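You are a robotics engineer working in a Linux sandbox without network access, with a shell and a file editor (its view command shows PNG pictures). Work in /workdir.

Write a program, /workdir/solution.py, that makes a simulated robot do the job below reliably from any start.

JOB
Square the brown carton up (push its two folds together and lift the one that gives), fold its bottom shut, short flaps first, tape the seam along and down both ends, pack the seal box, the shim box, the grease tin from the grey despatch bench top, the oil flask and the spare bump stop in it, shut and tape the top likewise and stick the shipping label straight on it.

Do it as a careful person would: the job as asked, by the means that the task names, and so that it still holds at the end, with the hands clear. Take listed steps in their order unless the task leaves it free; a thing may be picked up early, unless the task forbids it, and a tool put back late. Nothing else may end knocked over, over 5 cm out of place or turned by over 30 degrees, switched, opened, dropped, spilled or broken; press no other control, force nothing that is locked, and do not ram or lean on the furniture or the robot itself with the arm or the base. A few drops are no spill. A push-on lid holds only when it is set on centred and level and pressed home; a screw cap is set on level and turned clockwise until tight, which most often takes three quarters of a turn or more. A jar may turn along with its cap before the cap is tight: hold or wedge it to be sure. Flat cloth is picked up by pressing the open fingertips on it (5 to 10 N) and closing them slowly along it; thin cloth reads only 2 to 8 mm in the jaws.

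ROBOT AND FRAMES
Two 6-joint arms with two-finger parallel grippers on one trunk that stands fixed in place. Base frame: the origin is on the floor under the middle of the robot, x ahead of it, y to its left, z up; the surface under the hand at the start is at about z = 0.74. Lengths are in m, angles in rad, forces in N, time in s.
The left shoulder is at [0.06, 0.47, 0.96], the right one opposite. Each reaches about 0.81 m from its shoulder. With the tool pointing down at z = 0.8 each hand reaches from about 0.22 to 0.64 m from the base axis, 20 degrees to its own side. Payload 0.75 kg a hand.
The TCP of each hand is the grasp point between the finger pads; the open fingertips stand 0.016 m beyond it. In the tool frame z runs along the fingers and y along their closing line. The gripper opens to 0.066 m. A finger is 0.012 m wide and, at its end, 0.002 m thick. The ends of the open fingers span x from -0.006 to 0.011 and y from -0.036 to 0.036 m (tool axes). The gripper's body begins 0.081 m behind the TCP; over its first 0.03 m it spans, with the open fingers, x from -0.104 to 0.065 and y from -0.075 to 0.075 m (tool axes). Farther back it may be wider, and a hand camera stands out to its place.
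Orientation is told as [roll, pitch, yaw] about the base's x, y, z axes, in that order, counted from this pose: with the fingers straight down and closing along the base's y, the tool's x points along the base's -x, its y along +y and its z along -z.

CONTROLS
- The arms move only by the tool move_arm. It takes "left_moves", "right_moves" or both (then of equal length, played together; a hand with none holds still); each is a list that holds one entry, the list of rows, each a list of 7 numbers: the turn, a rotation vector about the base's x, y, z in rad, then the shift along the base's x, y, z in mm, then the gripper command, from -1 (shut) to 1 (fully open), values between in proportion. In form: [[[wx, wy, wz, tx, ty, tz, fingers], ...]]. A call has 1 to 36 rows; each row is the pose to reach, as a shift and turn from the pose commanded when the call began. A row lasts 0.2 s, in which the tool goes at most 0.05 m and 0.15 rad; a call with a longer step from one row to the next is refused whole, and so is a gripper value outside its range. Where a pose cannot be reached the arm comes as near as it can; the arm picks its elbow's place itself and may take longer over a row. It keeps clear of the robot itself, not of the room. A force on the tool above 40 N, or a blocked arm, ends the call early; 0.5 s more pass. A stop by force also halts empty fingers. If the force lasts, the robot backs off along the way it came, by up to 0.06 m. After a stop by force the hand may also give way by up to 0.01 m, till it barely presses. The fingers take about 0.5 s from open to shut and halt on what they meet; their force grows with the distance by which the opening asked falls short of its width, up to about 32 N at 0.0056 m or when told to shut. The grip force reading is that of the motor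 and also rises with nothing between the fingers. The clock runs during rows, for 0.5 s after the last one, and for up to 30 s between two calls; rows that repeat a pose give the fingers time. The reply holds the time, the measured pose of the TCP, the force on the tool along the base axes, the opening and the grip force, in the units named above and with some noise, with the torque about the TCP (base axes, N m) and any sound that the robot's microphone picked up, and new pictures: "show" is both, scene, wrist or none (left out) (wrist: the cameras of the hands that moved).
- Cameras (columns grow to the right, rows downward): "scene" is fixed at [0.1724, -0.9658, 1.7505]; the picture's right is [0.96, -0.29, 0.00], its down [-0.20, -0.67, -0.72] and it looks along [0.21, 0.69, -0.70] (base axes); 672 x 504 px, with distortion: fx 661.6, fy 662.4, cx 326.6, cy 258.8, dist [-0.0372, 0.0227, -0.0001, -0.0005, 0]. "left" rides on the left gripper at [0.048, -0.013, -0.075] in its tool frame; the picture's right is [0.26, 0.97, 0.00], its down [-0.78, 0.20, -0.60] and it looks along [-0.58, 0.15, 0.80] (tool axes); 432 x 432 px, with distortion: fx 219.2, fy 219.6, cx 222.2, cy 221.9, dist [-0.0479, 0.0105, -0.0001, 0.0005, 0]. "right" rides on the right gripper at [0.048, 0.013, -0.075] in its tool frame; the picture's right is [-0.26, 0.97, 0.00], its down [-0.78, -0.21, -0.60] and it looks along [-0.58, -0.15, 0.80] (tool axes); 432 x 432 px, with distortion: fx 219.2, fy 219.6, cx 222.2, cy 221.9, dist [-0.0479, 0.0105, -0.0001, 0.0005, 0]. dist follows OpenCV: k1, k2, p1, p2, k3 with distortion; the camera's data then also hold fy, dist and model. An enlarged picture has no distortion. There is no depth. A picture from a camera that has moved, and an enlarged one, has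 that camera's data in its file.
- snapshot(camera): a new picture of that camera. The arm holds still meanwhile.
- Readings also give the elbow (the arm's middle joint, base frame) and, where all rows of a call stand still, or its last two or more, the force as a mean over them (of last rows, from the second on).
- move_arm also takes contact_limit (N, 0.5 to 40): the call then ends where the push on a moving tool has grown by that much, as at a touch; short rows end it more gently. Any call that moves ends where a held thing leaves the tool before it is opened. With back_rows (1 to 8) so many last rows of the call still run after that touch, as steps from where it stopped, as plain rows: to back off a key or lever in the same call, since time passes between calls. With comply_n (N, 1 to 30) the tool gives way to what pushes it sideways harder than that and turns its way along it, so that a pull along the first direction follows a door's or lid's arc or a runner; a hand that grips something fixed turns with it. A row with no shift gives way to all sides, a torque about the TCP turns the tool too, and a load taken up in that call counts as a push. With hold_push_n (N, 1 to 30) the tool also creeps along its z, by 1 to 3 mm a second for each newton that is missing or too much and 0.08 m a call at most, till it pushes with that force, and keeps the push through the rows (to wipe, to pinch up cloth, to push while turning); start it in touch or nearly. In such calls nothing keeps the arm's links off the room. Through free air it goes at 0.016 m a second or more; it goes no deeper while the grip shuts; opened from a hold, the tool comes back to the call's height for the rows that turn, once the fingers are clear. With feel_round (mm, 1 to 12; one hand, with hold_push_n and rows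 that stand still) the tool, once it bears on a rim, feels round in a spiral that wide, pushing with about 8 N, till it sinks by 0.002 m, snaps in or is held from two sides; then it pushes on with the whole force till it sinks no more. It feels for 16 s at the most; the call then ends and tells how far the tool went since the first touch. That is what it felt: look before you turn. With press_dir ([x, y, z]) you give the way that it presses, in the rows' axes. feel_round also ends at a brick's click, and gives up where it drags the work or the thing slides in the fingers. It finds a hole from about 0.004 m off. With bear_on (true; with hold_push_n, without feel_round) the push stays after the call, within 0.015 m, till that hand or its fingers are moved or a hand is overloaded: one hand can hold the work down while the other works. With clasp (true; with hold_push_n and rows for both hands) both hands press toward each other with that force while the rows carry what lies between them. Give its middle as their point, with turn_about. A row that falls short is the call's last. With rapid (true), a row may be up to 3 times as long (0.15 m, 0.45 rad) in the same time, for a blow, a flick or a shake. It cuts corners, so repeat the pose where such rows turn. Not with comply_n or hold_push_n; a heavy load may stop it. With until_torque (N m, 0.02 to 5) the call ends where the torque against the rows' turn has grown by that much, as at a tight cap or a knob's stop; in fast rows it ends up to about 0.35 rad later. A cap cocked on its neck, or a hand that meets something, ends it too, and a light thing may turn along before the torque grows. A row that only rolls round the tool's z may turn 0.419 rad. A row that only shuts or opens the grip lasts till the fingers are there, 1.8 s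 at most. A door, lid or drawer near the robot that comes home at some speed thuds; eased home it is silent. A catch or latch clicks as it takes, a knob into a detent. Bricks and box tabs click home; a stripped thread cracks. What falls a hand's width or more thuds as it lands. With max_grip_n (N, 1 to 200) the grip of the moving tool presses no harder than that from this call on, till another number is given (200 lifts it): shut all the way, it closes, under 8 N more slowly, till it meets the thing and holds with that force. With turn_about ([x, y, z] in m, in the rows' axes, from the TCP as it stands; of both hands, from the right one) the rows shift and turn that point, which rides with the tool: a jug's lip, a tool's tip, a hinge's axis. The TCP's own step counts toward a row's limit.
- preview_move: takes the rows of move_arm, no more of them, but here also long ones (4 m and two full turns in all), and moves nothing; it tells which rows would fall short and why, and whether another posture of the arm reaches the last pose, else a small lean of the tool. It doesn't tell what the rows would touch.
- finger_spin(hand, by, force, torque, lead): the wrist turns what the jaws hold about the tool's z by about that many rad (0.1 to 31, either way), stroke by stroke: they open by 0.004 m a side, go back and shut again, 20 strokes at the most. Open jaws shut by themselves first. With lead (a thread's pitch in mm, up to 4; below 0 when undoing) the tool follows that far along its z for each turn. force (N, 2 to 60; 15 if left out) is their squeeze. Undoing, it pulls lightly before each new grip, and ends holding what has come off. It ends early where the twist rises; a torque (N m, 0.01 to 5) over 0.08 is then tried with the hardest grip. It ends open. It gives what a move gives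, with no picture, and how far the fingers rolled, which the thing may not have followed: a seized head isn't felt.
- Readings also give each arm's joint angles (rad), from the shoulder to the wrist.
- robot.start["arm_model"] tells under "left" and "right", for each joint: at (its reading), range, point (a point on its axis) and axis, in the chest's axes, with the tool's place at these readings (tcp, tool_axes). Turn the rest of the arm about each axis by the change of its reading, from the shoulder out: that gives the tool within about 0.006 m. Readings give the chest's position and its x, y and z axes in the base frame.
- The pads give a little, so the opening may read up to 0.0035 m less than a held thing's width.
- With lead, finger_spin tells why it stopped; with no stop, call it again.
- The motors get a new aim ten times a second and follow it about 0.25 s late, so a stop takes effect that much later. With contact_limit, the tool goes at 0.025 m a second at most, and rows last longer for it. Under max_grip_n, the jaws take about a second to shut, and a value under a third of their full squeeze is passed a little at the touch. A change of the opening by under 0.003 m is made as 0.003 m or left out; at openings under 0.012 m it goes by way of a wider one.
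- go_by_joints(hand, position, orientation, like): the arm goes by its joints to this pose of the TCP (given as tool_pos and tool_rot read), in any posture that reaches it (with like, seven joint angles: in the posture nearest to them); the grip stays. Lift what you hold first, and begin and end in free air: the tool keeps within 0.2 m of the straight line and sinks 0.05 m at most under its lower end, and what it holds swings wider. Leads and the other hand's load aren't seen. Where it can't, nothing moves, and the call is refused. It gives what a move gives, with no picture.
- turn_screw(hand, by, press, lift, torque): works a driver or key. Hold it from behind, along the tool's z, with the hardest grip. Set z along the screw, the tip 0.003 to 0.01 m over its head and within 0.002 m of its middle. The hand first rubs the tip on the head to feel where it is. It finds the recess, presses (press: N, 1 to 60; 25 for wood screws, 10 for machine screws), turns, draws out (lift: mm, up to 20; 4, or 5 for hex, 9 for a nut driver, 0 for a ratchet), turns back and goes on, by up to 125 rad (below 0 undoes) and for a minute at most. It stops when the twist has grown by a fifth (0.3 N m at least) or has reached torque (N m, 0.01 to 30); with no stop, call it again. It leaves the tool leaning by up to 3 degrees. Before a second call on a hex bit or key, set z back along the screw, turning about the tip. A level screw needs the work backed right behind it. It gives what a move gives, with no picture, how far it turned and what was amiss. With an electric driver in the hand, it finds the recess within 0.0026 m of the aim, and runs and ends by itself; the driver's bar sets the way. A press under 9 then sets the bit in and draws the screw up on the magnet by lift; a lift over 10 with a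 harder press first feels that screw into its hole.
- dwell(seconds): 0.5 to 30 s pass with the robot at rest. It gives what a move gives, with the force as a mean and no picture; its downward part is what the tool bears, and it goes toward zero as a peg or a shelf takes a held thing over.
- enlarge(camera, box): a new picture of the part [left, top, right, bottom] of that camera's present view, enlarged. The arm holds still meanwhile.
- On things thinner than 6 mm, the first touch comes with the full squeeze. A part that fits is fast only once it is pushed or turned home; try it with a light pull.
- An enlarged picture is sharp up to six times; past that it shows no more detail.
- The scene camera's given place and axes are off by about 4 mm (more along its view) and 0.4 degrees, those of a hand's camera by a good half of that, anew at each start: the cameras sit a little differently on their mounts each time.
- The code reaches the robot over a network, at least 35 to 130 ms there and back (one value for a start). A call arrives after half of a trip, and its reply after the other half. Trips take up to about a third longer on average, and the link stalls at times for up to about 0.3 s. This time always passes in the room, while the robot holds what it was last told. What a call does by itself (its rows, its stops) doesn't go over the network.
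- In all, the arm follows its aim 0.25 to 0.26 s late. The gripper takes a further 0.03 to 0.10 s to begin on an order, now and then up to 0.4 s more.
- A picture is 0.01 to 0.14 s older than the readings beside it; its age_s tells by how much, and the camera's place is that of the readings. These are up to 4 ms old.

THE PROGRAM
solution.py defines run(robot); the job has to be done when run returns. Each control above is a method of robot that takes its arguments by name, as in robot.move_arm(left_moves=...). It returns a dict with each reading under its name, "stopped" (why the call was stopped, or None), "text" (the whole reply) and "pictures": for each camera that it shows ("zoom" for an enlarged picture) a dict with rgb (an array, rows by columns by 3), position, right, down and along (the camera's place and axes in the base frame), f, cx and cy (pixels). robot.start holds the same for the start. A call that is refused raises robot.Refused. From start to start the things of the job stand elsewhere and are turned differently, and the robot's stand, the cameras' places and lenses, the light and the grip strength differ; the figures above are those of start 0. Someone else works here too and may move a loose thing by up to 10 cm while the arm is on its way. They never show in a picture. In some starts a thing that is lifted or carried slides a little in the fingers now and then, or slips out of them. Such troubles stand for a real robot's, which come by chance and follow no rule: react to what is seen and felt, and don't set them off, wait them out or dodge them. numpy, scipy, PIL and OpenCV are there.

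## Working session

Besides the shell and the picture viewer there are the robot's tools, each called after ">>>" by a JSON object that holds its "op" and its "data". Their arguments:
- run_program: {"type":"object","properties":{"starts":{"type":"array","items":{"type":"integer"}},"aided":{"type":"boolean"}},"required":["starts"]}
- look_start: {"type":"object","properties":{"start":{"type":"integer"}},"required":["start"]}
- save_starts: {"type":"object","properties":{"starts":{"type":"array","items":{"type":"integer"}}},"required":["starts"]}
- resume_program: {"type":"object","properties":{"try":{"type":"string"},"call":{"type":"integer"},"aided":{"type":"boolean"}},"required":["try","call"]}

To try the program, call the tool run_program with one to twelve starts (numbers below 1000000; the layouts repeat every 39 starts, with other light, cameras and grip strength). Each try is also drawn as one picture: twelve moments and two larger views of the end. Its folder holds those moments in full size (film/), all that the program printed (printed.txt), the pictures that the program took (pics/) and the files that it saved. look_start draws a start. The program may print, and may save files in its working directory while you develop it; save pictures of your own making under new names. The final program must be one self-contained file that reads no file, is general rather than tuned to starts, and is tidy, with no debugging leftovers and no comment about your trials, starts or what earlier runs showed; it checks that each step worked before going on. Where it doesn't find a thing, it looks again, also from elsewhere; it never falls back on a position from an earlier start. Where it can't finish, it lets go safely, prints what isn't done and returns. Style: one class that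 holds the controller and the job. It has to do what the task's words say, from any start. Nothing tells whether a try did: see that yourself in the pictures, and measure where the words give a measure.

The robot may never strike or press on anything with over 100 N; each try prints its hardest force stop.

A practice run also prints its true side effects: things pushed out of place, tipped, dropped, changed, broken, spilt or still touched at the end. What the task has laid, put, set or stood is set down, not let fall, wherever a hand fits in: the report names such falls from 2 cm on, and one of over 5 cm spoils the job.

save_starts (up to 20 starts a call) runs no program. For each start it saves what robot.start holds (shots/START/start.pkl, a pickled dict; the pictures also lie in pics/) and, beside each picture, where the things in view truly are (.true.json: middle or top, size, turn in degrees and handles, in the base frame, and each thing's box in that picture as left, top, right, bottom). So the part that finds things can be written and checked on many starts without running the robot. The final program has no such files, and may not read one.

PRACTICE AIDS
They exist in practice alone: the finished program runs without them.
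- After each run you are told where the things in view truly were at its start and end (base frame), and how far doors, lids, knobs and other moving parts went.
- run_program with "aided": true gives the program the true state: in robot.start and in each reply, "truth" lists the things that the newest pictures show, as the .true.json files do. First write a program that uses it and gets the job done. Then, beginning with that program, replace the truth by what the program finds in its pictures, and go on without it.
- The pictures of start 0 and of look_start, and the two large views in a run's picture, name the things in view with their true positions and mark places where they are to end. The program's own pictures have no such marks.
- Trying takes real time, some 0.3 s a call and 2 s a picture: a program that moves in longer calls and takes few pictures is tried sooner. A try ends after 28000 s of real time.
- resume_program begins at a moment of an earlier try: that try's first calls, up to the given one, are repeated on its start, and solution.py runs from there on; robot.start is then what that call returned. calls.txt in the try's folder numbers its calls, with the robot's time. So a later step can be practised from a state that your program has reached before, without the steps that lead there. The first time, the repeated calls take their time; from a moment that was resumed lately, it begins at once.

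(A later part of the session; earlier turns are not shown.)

```bash
cd /workdir; cat src/g_tape.py src/h_job.py; cat dev/j.py
```

```text
    # ------------------------------------------------------------ taping

    def take_gun(self):
        """Raises the tape gun's handle in a light grip, so that it pivots to a steep lean in the fingers, then grips it hard."""

        def choose(place):
            blocks = self.around("tape gun")
            return max((gun_grasp(lean) for lean in (40, 35, 30, 25, 20)), key=lambda grasp: self.merit("right", place @ grasp, blocks))

        self.pick("tape gun", "right", choose, 12)
        self.gun_picked = self.places["tape gun"] @ inverse(self.held["right"][1])
        if not self.holds("right"):
            self.release("right", 0.02)
            raise Trouble("the tape gun was not gripped")
        pivot = (GUN_LEAN + 5) * DEG - np.arccos(-self.gun_picked[2, 2])
        self.move(speed=0.05, rest=3, right=self.raised("right", 0.19 * np.sin(pivot)))
        self.move(grip={"right": -1}, rest=6, options={"max_grip_n": 200})
        self.move(speed=0.08, free=["right"], right=self.raised("right", 0.12))
        self.held["right"] = "tape gun", inverse(gun_grasp(GUN_LEAN))

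    def sight_gun(self):
        """Holds the tape gun over the carton's far end, and sees how it has come to sit in the fingers."""
        for station in ((0.16, 0.105), (0.13, 0.095), (0.18, 0.12)):
            grasp = inverse(self.held["right"][1])
            self.travel(right=leaned("right", gun_frame(self.carton, *station, 90) @ grasp))
            views, tool = [self.picture("left"), self.picture("scene")], self.tool("right")
            x, share = fit_shape(views, [self.eye(view) for view in views], lambda x: tape_boxes(tool @ inverse(nudged(grasp, x))),
                                 ("tape", "red"), [0.008, 0.002, 0.005, 0.01, 0.25, 0.01])
            if share > 0.3:
                self.held["right"] = "tape gun", inverse(nudged(grasp, x))
                return share
        raise Trouble("the tape gun was not seen in the hand")

    def return_gun(self):
        """Lays the tape gun back; its head comes down first and turns it level in the fingers."""
        self.travel(right=leaned("right", shifted(self.gun_picked, 0.12 * Z)))
        self.move(free=["right"], right=shifted(self.gun_picked, 0.06 * Z))
        self.move(speed=0.03, right=self.gun_picked)
        self.held["right"] = "tape gun", inverse(self.gun_picked) @ self.places["tape gun"]
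        self.release("right", 0.022)
        self.move(free=["right"], right=[self.back_off("right", 0.025), shifted(self.back_off("right", 0.025), 0.12 * Z)])

    def roll(self, *stations, speed=0.04):
        """Takes the gun's roller through stations (x, z, dip, push along x, push along z) of the carton; gives where it got to."""
        gun = self.held["right"][1]
        self.move(speed=speed, right=[pressed("right", gun_frame(self.carton, x + 0.001 * along, z + 0.0005 * up, dip) @ inverse(gun),
                                              self.carton[:3, :3] @ [along, 0, up], apply(gun, ROLLER))
                                      for x, z, dip, along, up in stations])
        return apply(inverse(self.carton) @ self.tool("right") @ gun, ROLLER)

    def tape_far_end(self):
        """Rolls the tape up the far end, feeling for the wall and its edge, and on to the top."""
        self.move(speed=0.04, left=on_long_flap("left", self.carton, 90, 0.028))
        self.roll((AT_END + 0.022, AT_TOP + 0.025, 90, 0, 0), (AT_END + 0.018, 0.016, 90, 0, 0), speed=0.08)
        self.rest_free(["right"])
        wall = self.roll((AT_END + 0.005, 0.009, 90, 0, 0), (AT_END, 0.009, 90, -2.5, 0), speed=0.025)[0]
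        self.roll((wall, 0.009, 90, -4.5, 0), (wall, 0.045, 90, -4.5, 0), speed=0.03)
        for z in np.arange(-0.012, 0.03, 0.005):
            if self.roll((wall, AT_TOP + z, 90, -3.5, 0), speed=0.03)[0] < wall - 0.018:
                break
        else:
            raise Trouble("the roller did not get over the far edge")
        self.roll((wall - 0.027, AT_TOP, 88, 0, -7), speed=0.025)
        if self.roll((0.04, AT_TOP, 80, -1, -8))[0] > 0.075:
            raise Trouble("the roller does not run along the seam")

    def tape_near_end(self):
        """Rolls the tape on along the seam and down the near end, and cuts it there."""
        level = self.roll((-0.03, AT_TOP, 60, -1, -7), (-0.08, AT_TOP, 36, -1, -6.5), (-0.1, AT_TOP, 35, -1, -6.5))[2]
        for x in np.arange(-0.115, -0.165, -0.005):
            x, _, z = self.roll((x, AT_TOP, 35, -1, -6), speed=0.03)
            if z < level - 0.01:
                break
        else:
            raise Trouble("the roller did not get over the near edge")
        wall = self.roll((x, 0.044, 35, 1, 0), (x + 0.003, 0.044, 35, 3, 0), speed=0.03)[0]
        self.roll((wall, 0.044, 35, 5, 0), (wall, 0.016, 35, 5, 0), speed=0.03)
        self.roll((wall, 0.017, 56, 3.5, 0))
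        self.roll((-0.16, 0.017, 56, 0, 0), (-0.162, 0.095, 56, 0, 0), (-0.07, 0.125, 66, 0, 0), speed=0.06)
        self.rest_free(["right"])

    def run_tape(self):
        """Tapes the seam and both ends, while the left hand holds the carton: astride the seam, then beside it."""
        carton = self.carton
        self.tape_far_end()
        lifted = on_long_flap("left", carton, 90, -0.012)
        self.move(speed=0.06, free=["left"], left=[lifted, shifted(lifted, carton[:3, :3] @ [-0.02, 0, 0.028])])
        self.move(free=["left"], left=beside_seam(carton, -0.025))
        self.move(speed=0.05, left=beside_seam(carton, 0.024))
        self.tape_near_end()
        self.move(speed=0.06, free=["left"], left=[beside_seam(carton, -0.012), leaned("left", shifted(beside_seam(carton, 0), 0.08 * Z + 0.05 * carton[:3, 1]))])

    def tape_shares(self):
        """How much of the far end's upper part, of the seam and of the near end's upper part is seen to be taped."""
        carton, views = self.carton, []
        for hand, end in (("right", 1), ("left", -1)):
            target = apply(carton, [end * (LENGTH / 2 - 0.01), 0, ON_END - 0.01])
            places = [target + carton[:3, :3] @ [end * out, SIDE[hand] * aside, up]
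                      for out, aside, up in ((0.17, 0.04, 0.17), (0.15, 0.1, 0.17), (0.12, 0.16, 0.17), (0.09, 0.16, 0.22))]
            views += self.look(hand, target, places)
        views.append(self.picture("scene"))
        down = np.linspace([LENGTH / 2 + CARD, 0, ON_END - 0.012], [LENGTH / 2 + CARD, 0, ON_END - 0.036], 6)
        seam = np.linspace([-0.106, 0, ON_END], [0.106, 0, ON_END], 40)
        shares = []
        for line, normal in ((down, X), (seam, Z), (down * [-1, 1, 1], -X)):
            points = apply(carton, line[:, None] + np.array([-0.006, 0.006, -0.06, -0.05, 0.05, 0.06])[:, None] * Y)
            taped = np.zeros((len(line), 2), bool)
            for view in views:
                eye = self.eye(view)
                if unit(eye[:3, 3] - points[0, 0]) @ carton[:3, :3] @ normal > 0.15:
                    saturation = sample(view["saturation"], project(view, eye, points))
                    taped |= saturation[:, :2] > max(0.45, np.median(saturation[:, 2:]) + 0.1)
            shares.append(taped.all(axis=1).mean())
        return np.array(shares)

    def taped(self):
        return self.flaps[[0, 2]].min() > 75 * DEG and (self.tape_shares() >= [0.8, 0.92, 0.8]).all()

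    def seal(self):
        """Folds the long flaps over the short ones and tapes them."""
        if self.taped():
            return
        self.shift(taping, self.work_place)
        self.fold_long_flaps()
        self.spot("tape gun")
        self.take_gun()
        self.sight_gun()
        self.run_tape()
        self.return_gun()
        self.locate(corner=0.03, flaps=0.02)
        if not self.taped():
            raise Trouble("the tape does not cover the seam and both ends")

    # ------------------------------------------------------------ packing and labelling

    def pack(self, name):
        """Sets an item down at its place in the carton."""

        def choose(place):
            for grasp in self.packing_grasps(name, place):
                return grasp
            raise Trouble(f"the {name} cannot be gripped for packing")

        if self.packed(name):
            print(f"The {name} slipped out of the fingers into the carton.")
            return
        self.spot(name)
        for _ in range(3):
            if not self.packing_grasps(name, self.places[name]):
                self.park(name)
        self.take_item(name, "left", choose)
        way = into_slot(self.carton, name, self.held["left"][1])
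        over = leaned("left", way[0])
        self.travel(left=over)
        for end in (2, 4, 6):
            self.move(speed=0.06, left=way[max(end - 2, 1):end])
            if self.offset("left")[2] > 0.013:
                self.move(speed=0.08, free=["left"], left=way[end - 2:0:-1] + [over])
                self.locate(["left"], 0.02, 0.1)
                raise Trouble("the hand came down on a flap")
        self.move(speed=0.025, left=way[6:])
        if not self.holds("left"):
            raise Trouble(f"the {name} slipped out")
        self.release("left")
        self.move(speed=0.08, free=["left"], left=[shifted(way[-1], 0.12 * Z), over])
        self.locate(["left"], 0.02, 0.05)
        if not self.packed(name):
            raise Trouble(f"the {name} is not in the carton")
        del self.blocks[name]

    def packed(self, name):
        return (np.abs(apply(inverse(self.carton), self.places[name][:3, 3])[:2]) < [LENGTH / 2, WIDTH / 2]).all()

    def take_label(self):
        """Peels the label off its feeder; gives the hand's swing, chosen so that the arm reaches both feeder and carton."""
        self.withdraw("right")
        label = self.spot("label")
        swing = max(range(-40, 41, 5), key=lambda swing: min(room("left", peeling(label, swing)), room("left", laying(self.carton, swing)), 0.25)
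                    - 0.002 * abs(swing))
        self.travel(grip={"left": -0.3}, left=peeling(label, swing)[0])
        self.settle("left")
        way = peeling(label, swing)
        self.move(speed=0.05, free=["left"], left=way[1])
        self.settle("left")
        self.move(grip={"left": -1}, rest=5, options={"max_grip_n": 200})
        self.move(speed=0.04, left=way[2:])
        self.move(free=["left"], left=self.raised("left", 0.12))
        if self.find_near("label", [self.picture("scene")], label, 0.01, 10) is not None:
            raise Trouble("the label did not come off its feeder")
        return swing

    def dab(self, x, y):
        """Presses the right fingertips on a spot of the label."""
        self.move(speed=0.06, free=["right"], right=[self.raised("right", 0.025), dabbing(self.carton, x, y, 0.012)])
        self.move(speed=0.025, right=dabbing(self.carton, x, y, -0.008))

    def stick_label(self, swing):
        """Lays the label lengthwise on the carton's top and presses it on."""
        way = laying(self.carton, swing)
        self.travel(left=way[0])
        self.move(free=["left"], left=way[1])
        self.settle("left")
        self.move(speed=0.04, left=way[2:6])
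        self.travel(grip={"right": -1}, right=dabbing(self.carton, 0.04, 0, 0.03))
        self.dab(0.035, 0)
        self.move(grip={"left": -0.7}, rest=3)
        self.move(speed=0.03, left=way[6])
        self.move(free=["left"], left=way[7])
        for x, y in product((0.04, 0.012, -0.016, -0.044), (0, 0.024, -0.024)):
            self.dab(x, y)
        self.move(free=["right"], right=self.raised("right", 0.08))

    def label_turn(self):
        """By how many degrees the label on the carton's top is askew, or None if it is not there."""
        middle, views = apply(self.carton, [0, LABEL_Y, ON_END]), self.views_of(self.carton[:3, 3], SIDE)
        maps, grid, _ = self.above(views, ["light"], middle[2], middle[:2] - 0.13, middle[:2] + 0.13, 0.0015)
        score, frame = match(maps, grid, THINGS["label"][3][:2], bearing(self.carton[:, 0]) + np.arange(-44, 45, 2) * DEG)
        return (bearing(frame[:, 0]) - bearing(self.carton[:, 0])) / DEG if score > 0.5 else None

    def label(self):
        self.stick_label(self.take_label())
        self.locate(corner=0.02, flaps=0.01)
        turn = self.label_turn()
        if turn is None:
            raise Trouble("the label is not on the carton")
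        if abs(turn) > 6:
            print(f"The label is {abs(turn):.0f} degrees askew.")

    # ------------------------------------------------------------ the job

    def let_go(self):
        """Gets both hands free and empty."""
        for hand in SIDE:
            if hand in self.held and not self.holds(hand):
                self.release(hand, 0.066)
            if hand not in self.held and 0.0015 < self.opening(hand) < 0.008 and self.grip[hand] < -0.9:
                self.move(grip={hand: 0}, rest=3)
        for hand in SIDE:
            start = self.goal[hand] if hand in self.held else self.back_off(hand, 0.015)
            with suppress(Trouble):
                self.move(speed=0.06, free=[hand], **{hand: [start, leaned(hand, shifted(start, 0.06 * Z))]})
        for hand, (name, _) in list(self.held.items()):
            if name == "tape gun":
                self.return_gun()
            else:
                self.set_down(hand, self.places[name])

    def recover(self):
        """Lets go after a step went wrong, and looks how the carton now stands."""
        self.let_go()
        if "carton" in self.blocks:
            self.locate(corner=0.2, flaps=0.3)
        self.upset = False

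    def attempt(self, step, *arguments, tries=4):
        """Does a step, and begins it anew if it goes wrong."""
        for count in range(1, tries + 1):
            try:
                if self.upset:
                    self.recover()
                return step(*arguments)
            except Trouble as trouble:
                self.note_trouble(trouble)
                if count == tries:
                    raise

    def note_trouble(self, trouble):
        print("Trouble:", trouble)
        self.upset = True

    def prepare(self):
        self.survey()
        self.plan()

    def steps(self):
        return [("survey", self.prepare), ("clear", self.clear_bench), ("square", self.square), ("stand", self.stand_up),
                ("short1", self.fold_short_flaps), ("bottom", self.seal), ("turn", self.turn_over),
                *[(name.split()[0], self.pack, name) for name in SLOTS],
                ("short2", self.fold_short_flaps), ("top", self.seal), ("label", self.label)]
from lab import *
import traceback,functools
CFG=json.load(open('/workdir/dev/cfg.json'))
TN={'label':'shipping label','tape gun':'red tape gun'}
def where(e): return [f'{x.name}' for x in traceback.extract_tb(e.__traceback__) if '_cls' in x.filename][-5:]
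class J(Lab):
    verbose=False
    def call(s,name,**k):
        r=Packer.call(s,name,**k); s.n+=1; s.take(r); s.raw=r
        ex=[l[:200] for l in r['text'].split('\n') if not l.startswith(('time_s','left_','right_','chest','left joints','right joints','taken','stops so')) and name!='enlarge']
        if ex: s.p('text',*ex)
        if name=='move_arm':
            F={h:np.linalg.norm(r[h+'_force']) for h in SIDE}
            who=[x.name for x in traceback.extract_stack() if '_cls' in x.filename and x.name not in('move','play','swing','roll','call')][-1]
            if (s.verbose and who!='travel') or max(F.values())>30: s.st(' ',who,f'{s.span():.4f}')
            if who in CFG.get('film',[]): s.film()
            if who in CFG.get('wrist',[]): s.tag=who; s.picture('left'); s.tag=''
        return r
    def move(s,**k):
        who=[x.name for x in traceback.extract_stack() if '_cls' in x.filename and x.name not in('roll',)][-1]
        P={h:np.reshape(k[h],(-1,4,4)) for h in SIDE if h in k}; n=max([1]+[len(p) for p in P.values()]); st=CFG.get('split',{}).get(who)
        if not st or n==1: return super().move(**k)
        for i in range(0,n,st): super().move(**{**k,**{h:p[i:i+st] for h,p in P.items()},'free':k.get('free',()) if i+st>=n else ()})
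    def film(s):
        P=s.carton[:3,3]; r=CFG.get('r',.24); keep=dict(s.state); s.truth={}
        if not hasattr(s,'sc'): s.sc={k:v for k,v in s.robot.snapshot(camera='scene')['pictures']['scene'].items() if k not in('rgb','truth')}; s.n+=1
        q=apply(inverse(camera_pose(s.sc)),P); u=q[:2]/q[2]*s.sc['f']+[s.sc['cx'],s.sc['cy']]; w=r/q[2]*s.sc['f']; u=np.clip(u,w,[672-w,504-w])
        s.call('enlarge',camera='scene',box=[int(a) for a in np.r_[u-w,u+w]]); C,th,f=s.tell('   film',())
        if C is not None: s.p('      tips',*[(apply(inverse(C)@s.tool(h),FINGERTIP)*1e3).round(0) for h in SIDE])
    def locate(s,*a,**k):
        before=s.carton; s.truth={k:v for k,v in s.truth.items() if not any(w in k for w in('wall','flap','carton'))}; s.tag='locate'
        try: share=super().locate(*a,**k)
        finally:
            C,th,f=s.true_carton(); s.tag=''
            if C is not None:
                if C[:3,2]@s.carton[:3,2]<0: C=C@pose(axes=rot(X*np.pi)); f=f[[6,5,4,7,2,1,0,3]]; th=np.pi-th
                d=difference(C,s.carton)*[1e3,1e3,1e3,57.3,57.3,57.3]; m=difference(before,s.carton)*[1e3,1e3,1e3,57.3,57.3,57.3]
                s.p('locate',s.carton[:2,3],f'{bearing(s.carton[:,0])/DEG:.0f} err',d.round(0)[[0,1,2,5]],'moved',m.round(0)[[0,1,5]],f'th {s.corner/DEG:.0f}/{th/DEG:.0f}',(s.flaps[:4]/DEG).round(0).astype(int),(f/DEG).round(0).astype(int))
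        s.p(f'  share {share:.2f}'); return share
    def find_near(s,name,views,*a,**k):
        P=super().find_near(name,views,*a,**k); t=s.truth.get(TN.get(name,name))
        if P is None: s.p('find',name,'NONE',t and t['centre'])
        elif t: s.p('find',name,P[:2,3],f'{bearing(P[:,0])/DEG:.0f} err',((P[:2,3]-t['centre'][:2])*1e3).round(0),f"{wrap(bearing(P[:,0])/DEG-t['yaw']-90*(name=='label'),180):.0f}" if 'tin' not in name and 'bump' not in name else '',f"tilt {t['tilt']}" if t['tilt'] else '')
        return P
    upset=barred=False
    def note_trouble(s,e):
        s.p('RECOVER',e,where(e)); s.st(); s.upset=True
        s.count=getattr(s,'count',0)+1
        if CFG.get('fatal') and s.count>=CFG['fatal']: raise KeyboardInterrupt
    def plan(s):
        t=time.time(); super().plan(); f=lambda P:f'({P[0,3]:.2f},{P[1,3]:.2f},{bearing(P[:,0])/DEG:.0f})'
        s.p('plan',f(s.fold_place),f(s.work_place),f(s.pack_place),f'edges {s.near_edge:.2f} {s.left_edge:.2f} fit',[round(s.fitness(w(p),("label","tape gun","board","stand"))*1e3) for w,p in ((squaring,s.fold_place),(taping,s.work_place),(packing,s.pack_place))])
    def set_down(s,hand,place):
        s.p('set_down',hand,s.held[hand][0],place[:2,3]); return super().set_down(hand,place)
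    def gun_true(s,guess):
        t=s.truth['red tape gun']; hb=np.array([.1535,.0625,.029])
        def res(x):
            G=nudged(guess,x); R=G[:3,:3]
            return np.r_[(apply(G,[0,0,.029])-t['centre'])*1e3,(apply(G,[-.094,-.0165,.029])-t['handles'][0])*1e3,np.degrees(np.arccos(np.clip(R[2,2],-1,1)))-t['tilt'],
              np.degrees(wrap(np.arctan2(R[1,0],R[0,0])-DEG*t['yaw']))*np.hypot(R[0,0],R[1,0]),(2*np.abs(R[2])@hb-np.diff(t['foot_top_z'])[0])*500,x[3:]]
        return nudged(guess,least_squares(res,np.zeros(6)).x)
    def gun_note(s,tag):
        if 'red tape gun' in s.fresh:
            G=s.gun_true(s.tool('right')@s.held['right'][1]); g=inverse(G)@s.tool('right')
            s.p(tag,'gun in hand',(difference(gun_grasp(52,-.043,.022),g)*[1e3,1e3,1e3,57.3,57.3,57.3]).round(1)); return inverse(g)
    def sight_gun(s):
        s.tag='gun'
        try: share=super().sight_gun()
        finally: s.tag=''
        g=inverse(s.held['right'][1]); T=s.tool('right')@s.held['right'][1]; e=''
        if 'red tape gun' in s.truth: G=s.gun_true(T); e=((apply(T,ROLLER)-apply(G,ROLLER))@s.carton[:3,:3]*1e3).round(0),(rotvec(T@inverse(G))@s.carton[:3,:3]/DEG).round(0)
        s.p(f'sight {share:.2f}',(difference(gun_grasp(40),g)*[1e3,1e3,1e3,57.3,57.3,57.3]).round(1),'err',e)
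    def roll(s,*st,**k):
        r=super().roll(*st,**k)
        if CFG.get('rolls'): s.p('  roll',np.round(st[-1],3),'->',(r*1e3).round(0),f"o{s.opening('right'):.4f}")
        if CFG.get('rolls',0)>1: s.true_roller()
        return r
    def true_roller(s):
        s.truth={}; s.picture('scene'); C,_,_=s.true_carton()
        if C[2,2]<0: C=C@pose(axes=rot(X*np.pi))
        if C[:3,0]@s.carton[:3,0]<0: C=C@pose(axes=rot(Z*np.pi))
        G=inverse(C)@s.gun_true(s.tool('right')@s.held['right'][1])
        s.p('      true roller',(apply(G,ROLLER)*1e3).round(0),'dip',round(np.degrees(np.arctan2(-G[2,0],G[0,0]))),'axle',(G[:3,2]).round(2))
    def tape_shares(s):
        s.tag='tape'; r=super().tape_shares(); s.tag=''; s.p('tape',r); return r
    def label_turn(s):
        s.tag='label'; r=super().label_turn(); s.tag=''; t=s.truth.get('shipping label'); s.p('label',r,t and (t['centre'],t['yaw'],t['tilt'])); return r
if CFG.get('patch'): exec(compile(open(f"/workdir/dev/{CFG['patch']}.py").read(),'patch_cls','exec'))
def run(robot):
    res=CFG.get('resume'); s=J(robot,resume=res); go=not res; s.verbose=False
    try:
        for name,step,*a in s.steps():
            if go:
                s.verbose=name in CFG.get('verbose',[]); t=time.time(); s.attempt(step,*a); s.ck(name,f'real {time.time()-t:.0f}')
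                if name==CFG.get('stop'): break
            go=go or name==res[1]
        s.withdraw(*SIDE); s.p('END')
    except Trouble as e: s.p('TROUBLE',e,where(e)); s.st()
    except KeyboardInterrupt: pass
    except Exception: s.p(traceback.format_exc()[-1500:])
    s.save()
```

```bash
cd /workdir; cat log.sh; ./log.sh 100_start1 25; echo ------; ./log.sh 100_start4 60 '^ *(find|share)'
```

```text
#!/bin/bash
# log.sh run [tail] [exclude-pattern]
for d in /workdir/runs/$1*; do echo "== $(basename $d)"; cut -c1-210 $d/log.txt | grep -vE "${3:-share|real}" | tail -${2:-40}; done
== 100_start1
[486 815] find spare bump stop [0.55  0.259] 0 err [-3. -3.]  
[489 819] find spare bump stop [0.535 0.263] 0 err [-18.   1.]  
[492 821] find spare bump stop [0.535 0.269] 0 err [-18.   7.]  
[496 824] find spare bump stop [0.532 0.273] 0 err [-21.  11.]  
[500 833] find spare bump stop NONE [0.555, 0.257, 0.76]
[501 835] RECOVER the spare bump stop was not gripped properly ['attempt', 'pack', 'take_item']
[501 835] L [0.533 0.274 0.777] e[ 3. -1.  1.] F[-4  2  1] o0.0099 R [ 0.255 -0.482  1.058] e[-5. -2. -2.] F[0 0 0] o0.0658
[509 844] locate [ 0.381 -0.026] -78 err [-1. -3.  2. -0.] moved [ 0. -0.  0.] th 93/92 [2 5 0 1] [ 3  0  0  0 90 90 90 90]
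[512 848] find spare bump stop [0.552 0.255] 0 err [-3. -2.]  
[515 852] find spare bump stop [0.552 0.255] 0 err [-3. -2.]  
[519 855] find spare bump stop [0.553 0.254] 0 err [-2. -3.]  
[523 862] find spare bump stop [0.554 0.254] 0 err [-1. -3.]  
[537 883] locate [ 0.381 -0.027] -78 err [-2. -3.  2.  0.] moved [-1. -1.  0.] th 93/92 [2 5 0 0] [ 3  0  0  0 90 90 90 90]
[551 906] locate [ 0.382 -0.022] -75 err [-2. -3.  2. -0.] moved [1. 5. 3.] th 93/92 [-7  6 -9  0] [-6  0 -9  0 90 90 90 90]
[553 912] RECOVER the left arm cannot reach [0.37 0.13 0.91] ['attempt', 'fold_short_flaps', 'move', 'solve']
[553 912] L [0.369 0.142 0.913] e[-0.  1. -0.] F[0 1 3] o0.0000 R [ 0.452 -0.171  0.912] e[ 0. -2. -1.] F[2 0 4] o0.0000
[561 922] locate [ 0.382 -0.022] -75 err [-2. -3.  2. -0.] moved [-0. -0.  0.] th 93/92 [-7  6 -9  1] [-6  0 -9  0 90 90 90 90]
[563 929] RECOVER the left arm cannot reach [0.37 0.13 0.91] ['attempt', 'fold_short_flaps', 'move', 'solve']
[563 929] L [0.371 0.14  0.914] e[ 2. -1.  1.] F[ 0 -2  4] o0.0000 R [ 0.45  -0.172  0.914] e[-2. -2.  1.] F[1 1 5] o0.0000
[571 939] locate [ 0.382 -0.022] -75 err [-2. -3.  2. -0.] moved [-0. -0.  0.] th 93/92 [-7  5 -9  3] [-6  0 -9  0 90 90 90 90]
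[573 946] RECOVER the left arm cannot reach [0.37 0.13 0.91] ['attempt', 'fold_short_flaps', 'move', 'solve']
[573 946] L [0.368 0.137 0.915] e[-1. -1. -0.] F[ 0 -1  5] o0.0000 R [ 0.452 -0.165  0.914] e[ 0.  1. -1.] F[1 1 5] o0.0000
[581 956] locate [ 0.382 -0.022] -75 err [-2. -3.  2. -0.] moved [-0. -0. -0.] th 93/92 [-6  5 -9  4] [-6  0 -9  0 90 90 90 90]
[583 963] RECOVER the left arm cannot reach [0.37 0.13 0.91] ['attempt', 'fold_short_flaps', 'move', 'solve']
[583 963] L [0.367 0.138 0.916] e[-2.  1.  0.] F[ 0 -1  4] o0.0000 R [ 0.449 -0.168  0.913] e[-2. -1. -2.] F[1 2 4] o0.0000
== 100_start10
[292 466] locate [ 0.289 -0.311] -86 err [-3. -1. -1.  0.] moved [-30. -53.  12.] th 1/2 [ 0  4 -4 -1] [0 0 0 0 0 0 0 0]
[304 486] locate [ 0.329 -0.268] -98 err [-4. -1. -1. -0.] moved [ 8. -5.  0.] th 2/2 [ 0  4 -3 -1] [0 0 0 0 0 0 0 0]
[308 494]   settle 0.4382 L [ 0.359 -0.042  0.768] e[-1. -1. -0.] F[-7 10  4] o0.0660 R [ 0.299 -0.494  0.77 ] e[1. 0. 2.] F[-12   6  33] o0.0648
[309 496] text stopped in row 3 (right hand): the force on the tool passed its limit at 40 N (the readings are from after the stop); the commanded pose is now the measured one
[309 496] RECOVER a move was stopped (stopped in row 3 (right hand): the force on the tool passed its limit at 40 N (the readings are from after the stop); the commanded pose is now the measured one) ['attempt'
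[309 496] L [ 0.359 -0.041  0.764] e[0. 0. 0.] F[-4  4  0] o0.0660 R [ 0.3   -0.494  0.771] e[0. 0. 0.] F[-1  0  2] o0.0658
[317 507] locate [ 0.329 -0.268] -98 err [-4. -1. -0. -0.] moved [ 0. -0.  0.] th 2/2 [-1  3 -2  0] [0 0 0 0 0 0 0 0]
[336 542] locate [ 0.308 -0.305] -89 err [-3. -1. -1.  0.] moved [-22. -41.   8.] th 1/2 [ 0  4 -1  0] [0 0 0 0 0 0 0 0]
[348 560] locate [ 0.329 -0.278] -97 err [-4. -1. -1.  0.] moved [  8. -15.   1.] th 2/2 [ 0  4 -1  0] [1 0 0 0 0 0 0 0]
[354 573]   open_blank 0.4181 L [ 0.357 -0.059  0.754] e[33. 18.  3.] F[-8 27 12] o0.0658 R [ 0.303 -0.491  0.756] e[ 3. -9. -1.] F[ 1 -8  0] o0.0660
[369 597] locate [ 0.303 -0.325] -87 err [-3. -1. -1.  0.] moved [-27. -51.  10.] th 1/2 [ 0  4 -1 -1] [1 0 0 0 0 0 0 0]
[381 615] locate [ 0.333 -0.277] -96 err [-4. -1. -0.  0.] moved [ 11. -14.   2.] th 2/2 [ 0  4 -1  0] [0 0 0 0 0 0 0 0]
[385 626] text stopped in row 8 (right hand): the force on the tool passed its limit at 40 N (the readings are from after the stop); the commanded pose is now the measured one
[385 626] RECOVER a move was stopped (stopped in row 8 (right hand): the force on the tool passed its limit at 40 N (the readings are from after the stop); the commanded pose is now the measured one) ['attempt'
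[385 626] L [ 0.354 -0.046  0.754] e[0. 0. 0.] F[-3  3  2] o0.0655 R [ 0.312 -0.505  0.767] e[0. 0. 0.] F[-2  2  3] o0.0658
[393 637] locate [ 0.333 -0.277] -96 err [-4. -1. -0.  0.] moved [-0. -0.  0.] th 2/2 [-1  3  0  0] [0 0 0 0 0 0 0 0]
[412 672] locate [ 0.31  -0.312] -88 err [-4. -1. -0. -0.] moved [-23. -39.   8.] th 2/2 [0 3 0 0] [0 0 0 0 0 0 0 0]
[424 690] locate [ 0.336 -0.28 ] -95 err [-4. -1. -0. -0.] moved [ 14. -17.   3.] th 2/2 [0 3 0 0] [1 0 0 0 0 0 0 0]
[429 702]   press_along 0.2733 L [ 0.351 -0.103  0.766] e[ 14. -15.  -5.] F[-9 22 21] o0.0660 R [ 0.291 -0.377  0.77 ] e[ 5. -2. -1.] F[-8 -2 10] o0.0655
[436 708] locate [ 0.319 -0.253] -100 err [-3. -1. -0.  0.] moved [ 9. -4. -0.] th 2/2 [0 3 0 0] [1 0 0 0 0 0 0 0]
[442 722] text stopped in row 3 (left hand): the arm was blocked (hand on something outside); the commanded pose is now the measured one
[442 722] RECOVER a move was stopped (stopped in row 3 (left hand): the arm was blocked (hand on something outside); the commanded pose is now the measured one) ['attempt', 'square', 'open_blank', 'move', 'play
[442 722] L [ 0.355 -0.037  0.755] e[0. 0. 0.] F[-4  6  0] o0.0660 R [ 0.281 -0.466  0.779] e[0. 0. 0.] F[-1 -1 -1] o0.0660
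[442 722] TROUBLE a move was stopped (stopped in row 3 (left hand): the arm was blocked (hand on something outside); the commanded pose is now the measured one) ['attempt', 'square', 'open_blank', 'move', 'play
[442 722] L [ 0.355 -0.037  0.755] e[0. 0. 0.] F[-4  6  0] o0.0660 R [ 0.281 -0.466  0.779] e[0. 0. 0.] F[-1 -1 -1] o0.0660
== 100_start12
[77 142] find oil flask [0.457 0.282] -94 err [11. -4.] -1 
[78 144] set_down left oil flask [0.497 0.44 ]
[87 162] find grease tin [0.399 0.157] 0 err [ 9. -5.]  
[91 168] find grease tin [0.397 0.156] 0 err [ 7. -6.]  
[94 170] find grease tin [0.398 0.156] 0 err [ 8. -6.]  
[98 177] find grease tin [0.397 0.155] 0 err [ 7. -6.]  
[99 178] set_down left grease tin [0.295 0.36 ]
[107 193] find shim box [0.241 0.129] 71 err [10. -4.] 0 
[111 198] find shim box [0.243 0.132] 71 err [12. -1.] 0 
[114 201] find shim box [0.244 0.133] 71 err [13.  0.] 0 
[118 208] find shim box [0.246 0.13 ] 71 err [13. -1.] 0 
[119 210] set_down left shim box [0.297 0.46 ]
[127 227] RECOVER the right arm cannot reach [ 0.33 -0.25  0.78] ['square', 'drag', 'press_along', 'move', 'solve']
[127 227] L [0.428 0.029 0.81 ] e[ 2.  2. -0.] F[ 1 -2  3] o0.0659 R [ 0.329 -0.248  0.809] e[-0. -1. -2.] F[3 2 3] o0.0659
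[135 236] locate [ 0.374 -0.127] -109 err [ 8. -4. -1. -0.] moved [ 0.  0. -0.] th 1/2 [ 2  5 -2  3] [0 0 0 0 0 0 0 0]
[136 238] RECOVER the right arm cannot reach [ 0.33 -0.25  0.78] ['square', 'drag', 'press_along', 'move', 'solve']
[136 238] L [0.429 0.029 0.811] e[3. 1. 0.] F[-7  7  3] o0.0659 R [ 0.331 -0.248  0.809] e[ 1. -0. -2.] F[2 2 4] o0.0659
[144 247] locate [ 0.374 -0.127] -109 err [ 8. -3. -1. -0.] moved [-0.  0.  0.] th 1/2 [ 2  6 -2  3] [0 0 0 0 0 0 0 0]
[145 250] RECOVER the right arm cannot reach [ 0.33 -0.25  0.78] ['square', 'drag', 'press_along', 'move', 'solve']
[145 250] L [0.429 0.029 0.811] e[ 2.  1. -0.] F[-7  8  3] o0.0659 R [ 0.328 -0.246  0.811] e[-2.  1. -0.] F[2 2 4] o0.0659
[153 259] locate [ 0.374 -0.127] -109 err [ 8. -3. -1. -0.] moved [-0. -0. -0.] th 2/2 [ 2  5 -2  3] [0 0 0 0 0 0 0 0]
[154 262] RECOVER the right arm cannot reach [ 0.33 -0.25  0.78] ['square', 'drag', 'press_along', 'move', 'solve']
[154 262] L [0.428 0.03  0.811] e[ 2.  2. -0.] F[-7  7  3] o0.0659 R [ 0.331 -0.246  0.812] e[2. 1. 1.] F[2 1 3] o0.0659
[154 262] TROUBLE the right arm cannot reach [ 0.33 -0.25  0.78] ['square', 'drag', 'press_along', 'move', 'solve']
[154 262] L [0.428 0.03  0.811] e[ 2.  2. -0.] F[-7  7  3] o0.0659 R [ 0.331 -0.246  0.812] e[2. 1. 1.] F[2 1 3] o0.0659
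------
== 100_start4
[601 1046] find shim box [0.239 0.197] 74 err [2. 4.] -1 
[615 1070] locate [ 0.333 -0.071] -86 err [-2. -1.  2.  0.] moved [ 0. -0.  0.] th 93/92 [0 8 2 2] [ 1  0 -1  1 90 90 90 90]
[615 1070]   share 0.67
[616 1072] CK shim 616 real 39
[619 1076] find grease tin [0.522 0.12 ] 0 err [-1. -2.]  
[622 1081] find grease tin [0.522 0.122] 0 err [-1. -0.]  
[627 1085] find grease tin [0.522 0.121] 0 err [-1. -1.]  
[631 1091] find grease tin [0.522 0.122] 0 err [-1. -0.]  
[645 1113] locate [ 0.334 -0.071] -87 err [-2. -2.  2. -0.] moved [ 1.  0. -0.] th 93/92 [0 8 2 2] [ 1  0 -2  1 90 90 90 90]
[645 1113]   share 0.69
[646 1115] CK grease 646 real 33
[649 1119] find oil flask [0.578 0.179] -30 err [-1. -2.] -0 
[652 1123] find oil flask [0.576 0.179] -30 err [-3. -2.] -0 
[656 1126] find oil flask [0.577 0.179] -29 err [-2. -2.] 1 
[660 1133] find oil flask [0.578 0.18 ] -31 err [-2. -2.] -1 
[673 1155] locate [ 0.334 -0.071] -87 err [-2. -2.  2. -0.] moved [-0.  0.  0.] th 93/92 [0 8 2 2] [ 1  0 -2  1 90 90 90 90]
[673 1155]   share 0.65
[674 1156] CK oil 674 real 32
[677 1159] find spare bump stop [0.251 0.119] 0 err [-2.  0.]  
[680 1164] find spare bump stop [0.257 0.122] 0 err [4. 3.]  
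[684 1167] find spare bump stop [0.257 0.122] 0 err [4. 3.]  
[688 1173] find spare bump stop [0.255 0.121] 0 err [2. 2.]  
[702 1195] locate [ 0.334 -0.071] -86 err [-2. -2.  2.  0.] moved [-0. -0.  0.] th 93/92 [0 8 2 2] [ 0  0 -2  1 90 90 90 90]
[702 1195]   share 0.70
[703 1196] CK spare 703 real 35
[715 1216] locate [ 0.338 -0.066] -83 err [-3. -2.  2. -0.] moved [4. 5. 4.] th 93/92 [-6  8 -8  2] [ -6   0 -10   1  90  90  90  90]
[715 1216]   share 0.72
[729 1250] locate [ 0.337 -0.067] -83 err [-2. -2.  2. -0.] moved [-1. -1. -0.] th 93/92 [-6 87 -8 87] [ -6  87 -10  88  90  90  90  90]
[729 1250]   share 0.58
[730 1252] CK short2 730 real 57
[744 1272] locate [ 0.337 -0.119] -37 err [-4. -2.  2. -0.] moved [-13.   1.   1.] th 92/92 [-5 87 -8 87] [-3 87 -9 88 90 90 90 90]
[744 1272]   share 0.60
[754 1292] find tape gun [ 0.422 -0.713] 6 err [-2.  0.] -1 
[757 1298] find tape gun [ 0.423 -0.714] 7 err [-1. -1.] -0 
[761 1302] find tape gun [ 0.423 -0.714] 8 err [-1. -1.] 1 
[770 1323] sight 0.67 [ -7.2  -2.8  -1.3  -0.  -12.8  -0.5] err (array([-1., -4.,  0.]), array([ 0., -0., -1.]))
[774 1331] text heard: rip, rip
[778 1336] text heard: rip
[779 1339] text heard: rip, rip
[783 1355] text heard: rip, rip, rip, rip
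[785 1357] text heard: rip
[788 1362] text heard: rip
[789 1365] text heard: snap, rip, snap
[804 1399] locate [ 0.342 -0.123] -36 err [-4. -2.  3. -0.] moved [ 5. -4.  2.] th 92/92 [91 90 90 90] [90 90 90 90 90 90 90 90]
[804 1399]   share 0.50
[811 1408] tape [1. 1. 1.]
[812 1410] CK top 812 real 239
[816 1417] find label [ 0.523 -0.008] -180 err [-2. -3.] 0 
[816 1417] RECOVER the left arm cannot reach [0.62 0.   0.82] ['attempt', 'label', 'take_label', 'travel', 'solve']
[816 1417] L [0.486 0.072 0.988] e[-1.  4. -2.] F[-12   9  -4] o0.0659 R [ 0.258 -0.48   1.059] e[-2.  0. -1.] F[5 0 2] o0.0658
[824 1427] locate [ 0.342 -0.123] -36 err [-4. -2.  3.  0.] moved [ 0. -0.  0.] th 92/92 [108 101 133  98] [90 90 90 90 90 90 90 90]
[824 1427]   share 0.55
[828 1434] find label [ 0.523 -0.007] -180 err [-2. -2.] 0 
[828 1434] RECOVER the left arm cannot reach [0.62 0.01 0.82] ['attempt', 'label', 'take_label', 'travel', 'solve']
[828 1434] L [0.49  0.072 0.988] e[ 2.  4. -2.] F[-14   8  -4] o0.0659 R [ 0.259 -0.48   1.064] e[-1.  0.  4.] F[-1  0 -3] o0.0658
[836 1444] locate [ 0.342 -0.123] -36 err [-4. -2.  3.  0.] moved [-0. -0.  0.] th 92/92 [113 107 142 102] [90 90 90 90 90 90 90 90]
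[836 1444]   share 0.57
[840 1452] find label [ 0.523 -0.007] -180 err [-2. -2.] 0 
[840 1452] RECOVER the left arm cannot reach [0.62 0.01 0.82] ['attempt', 'label', 'take_label', 'travel', 'solve']
[840 1452] L [0.49  0.071 0.989] e[ 2.  2. -1.] F[-13   9  -4] o0.0659 R [ 0.263 -0.479  1.057] e[ 3.  1. -3.] F[-4  1 -4] o0.0658
```

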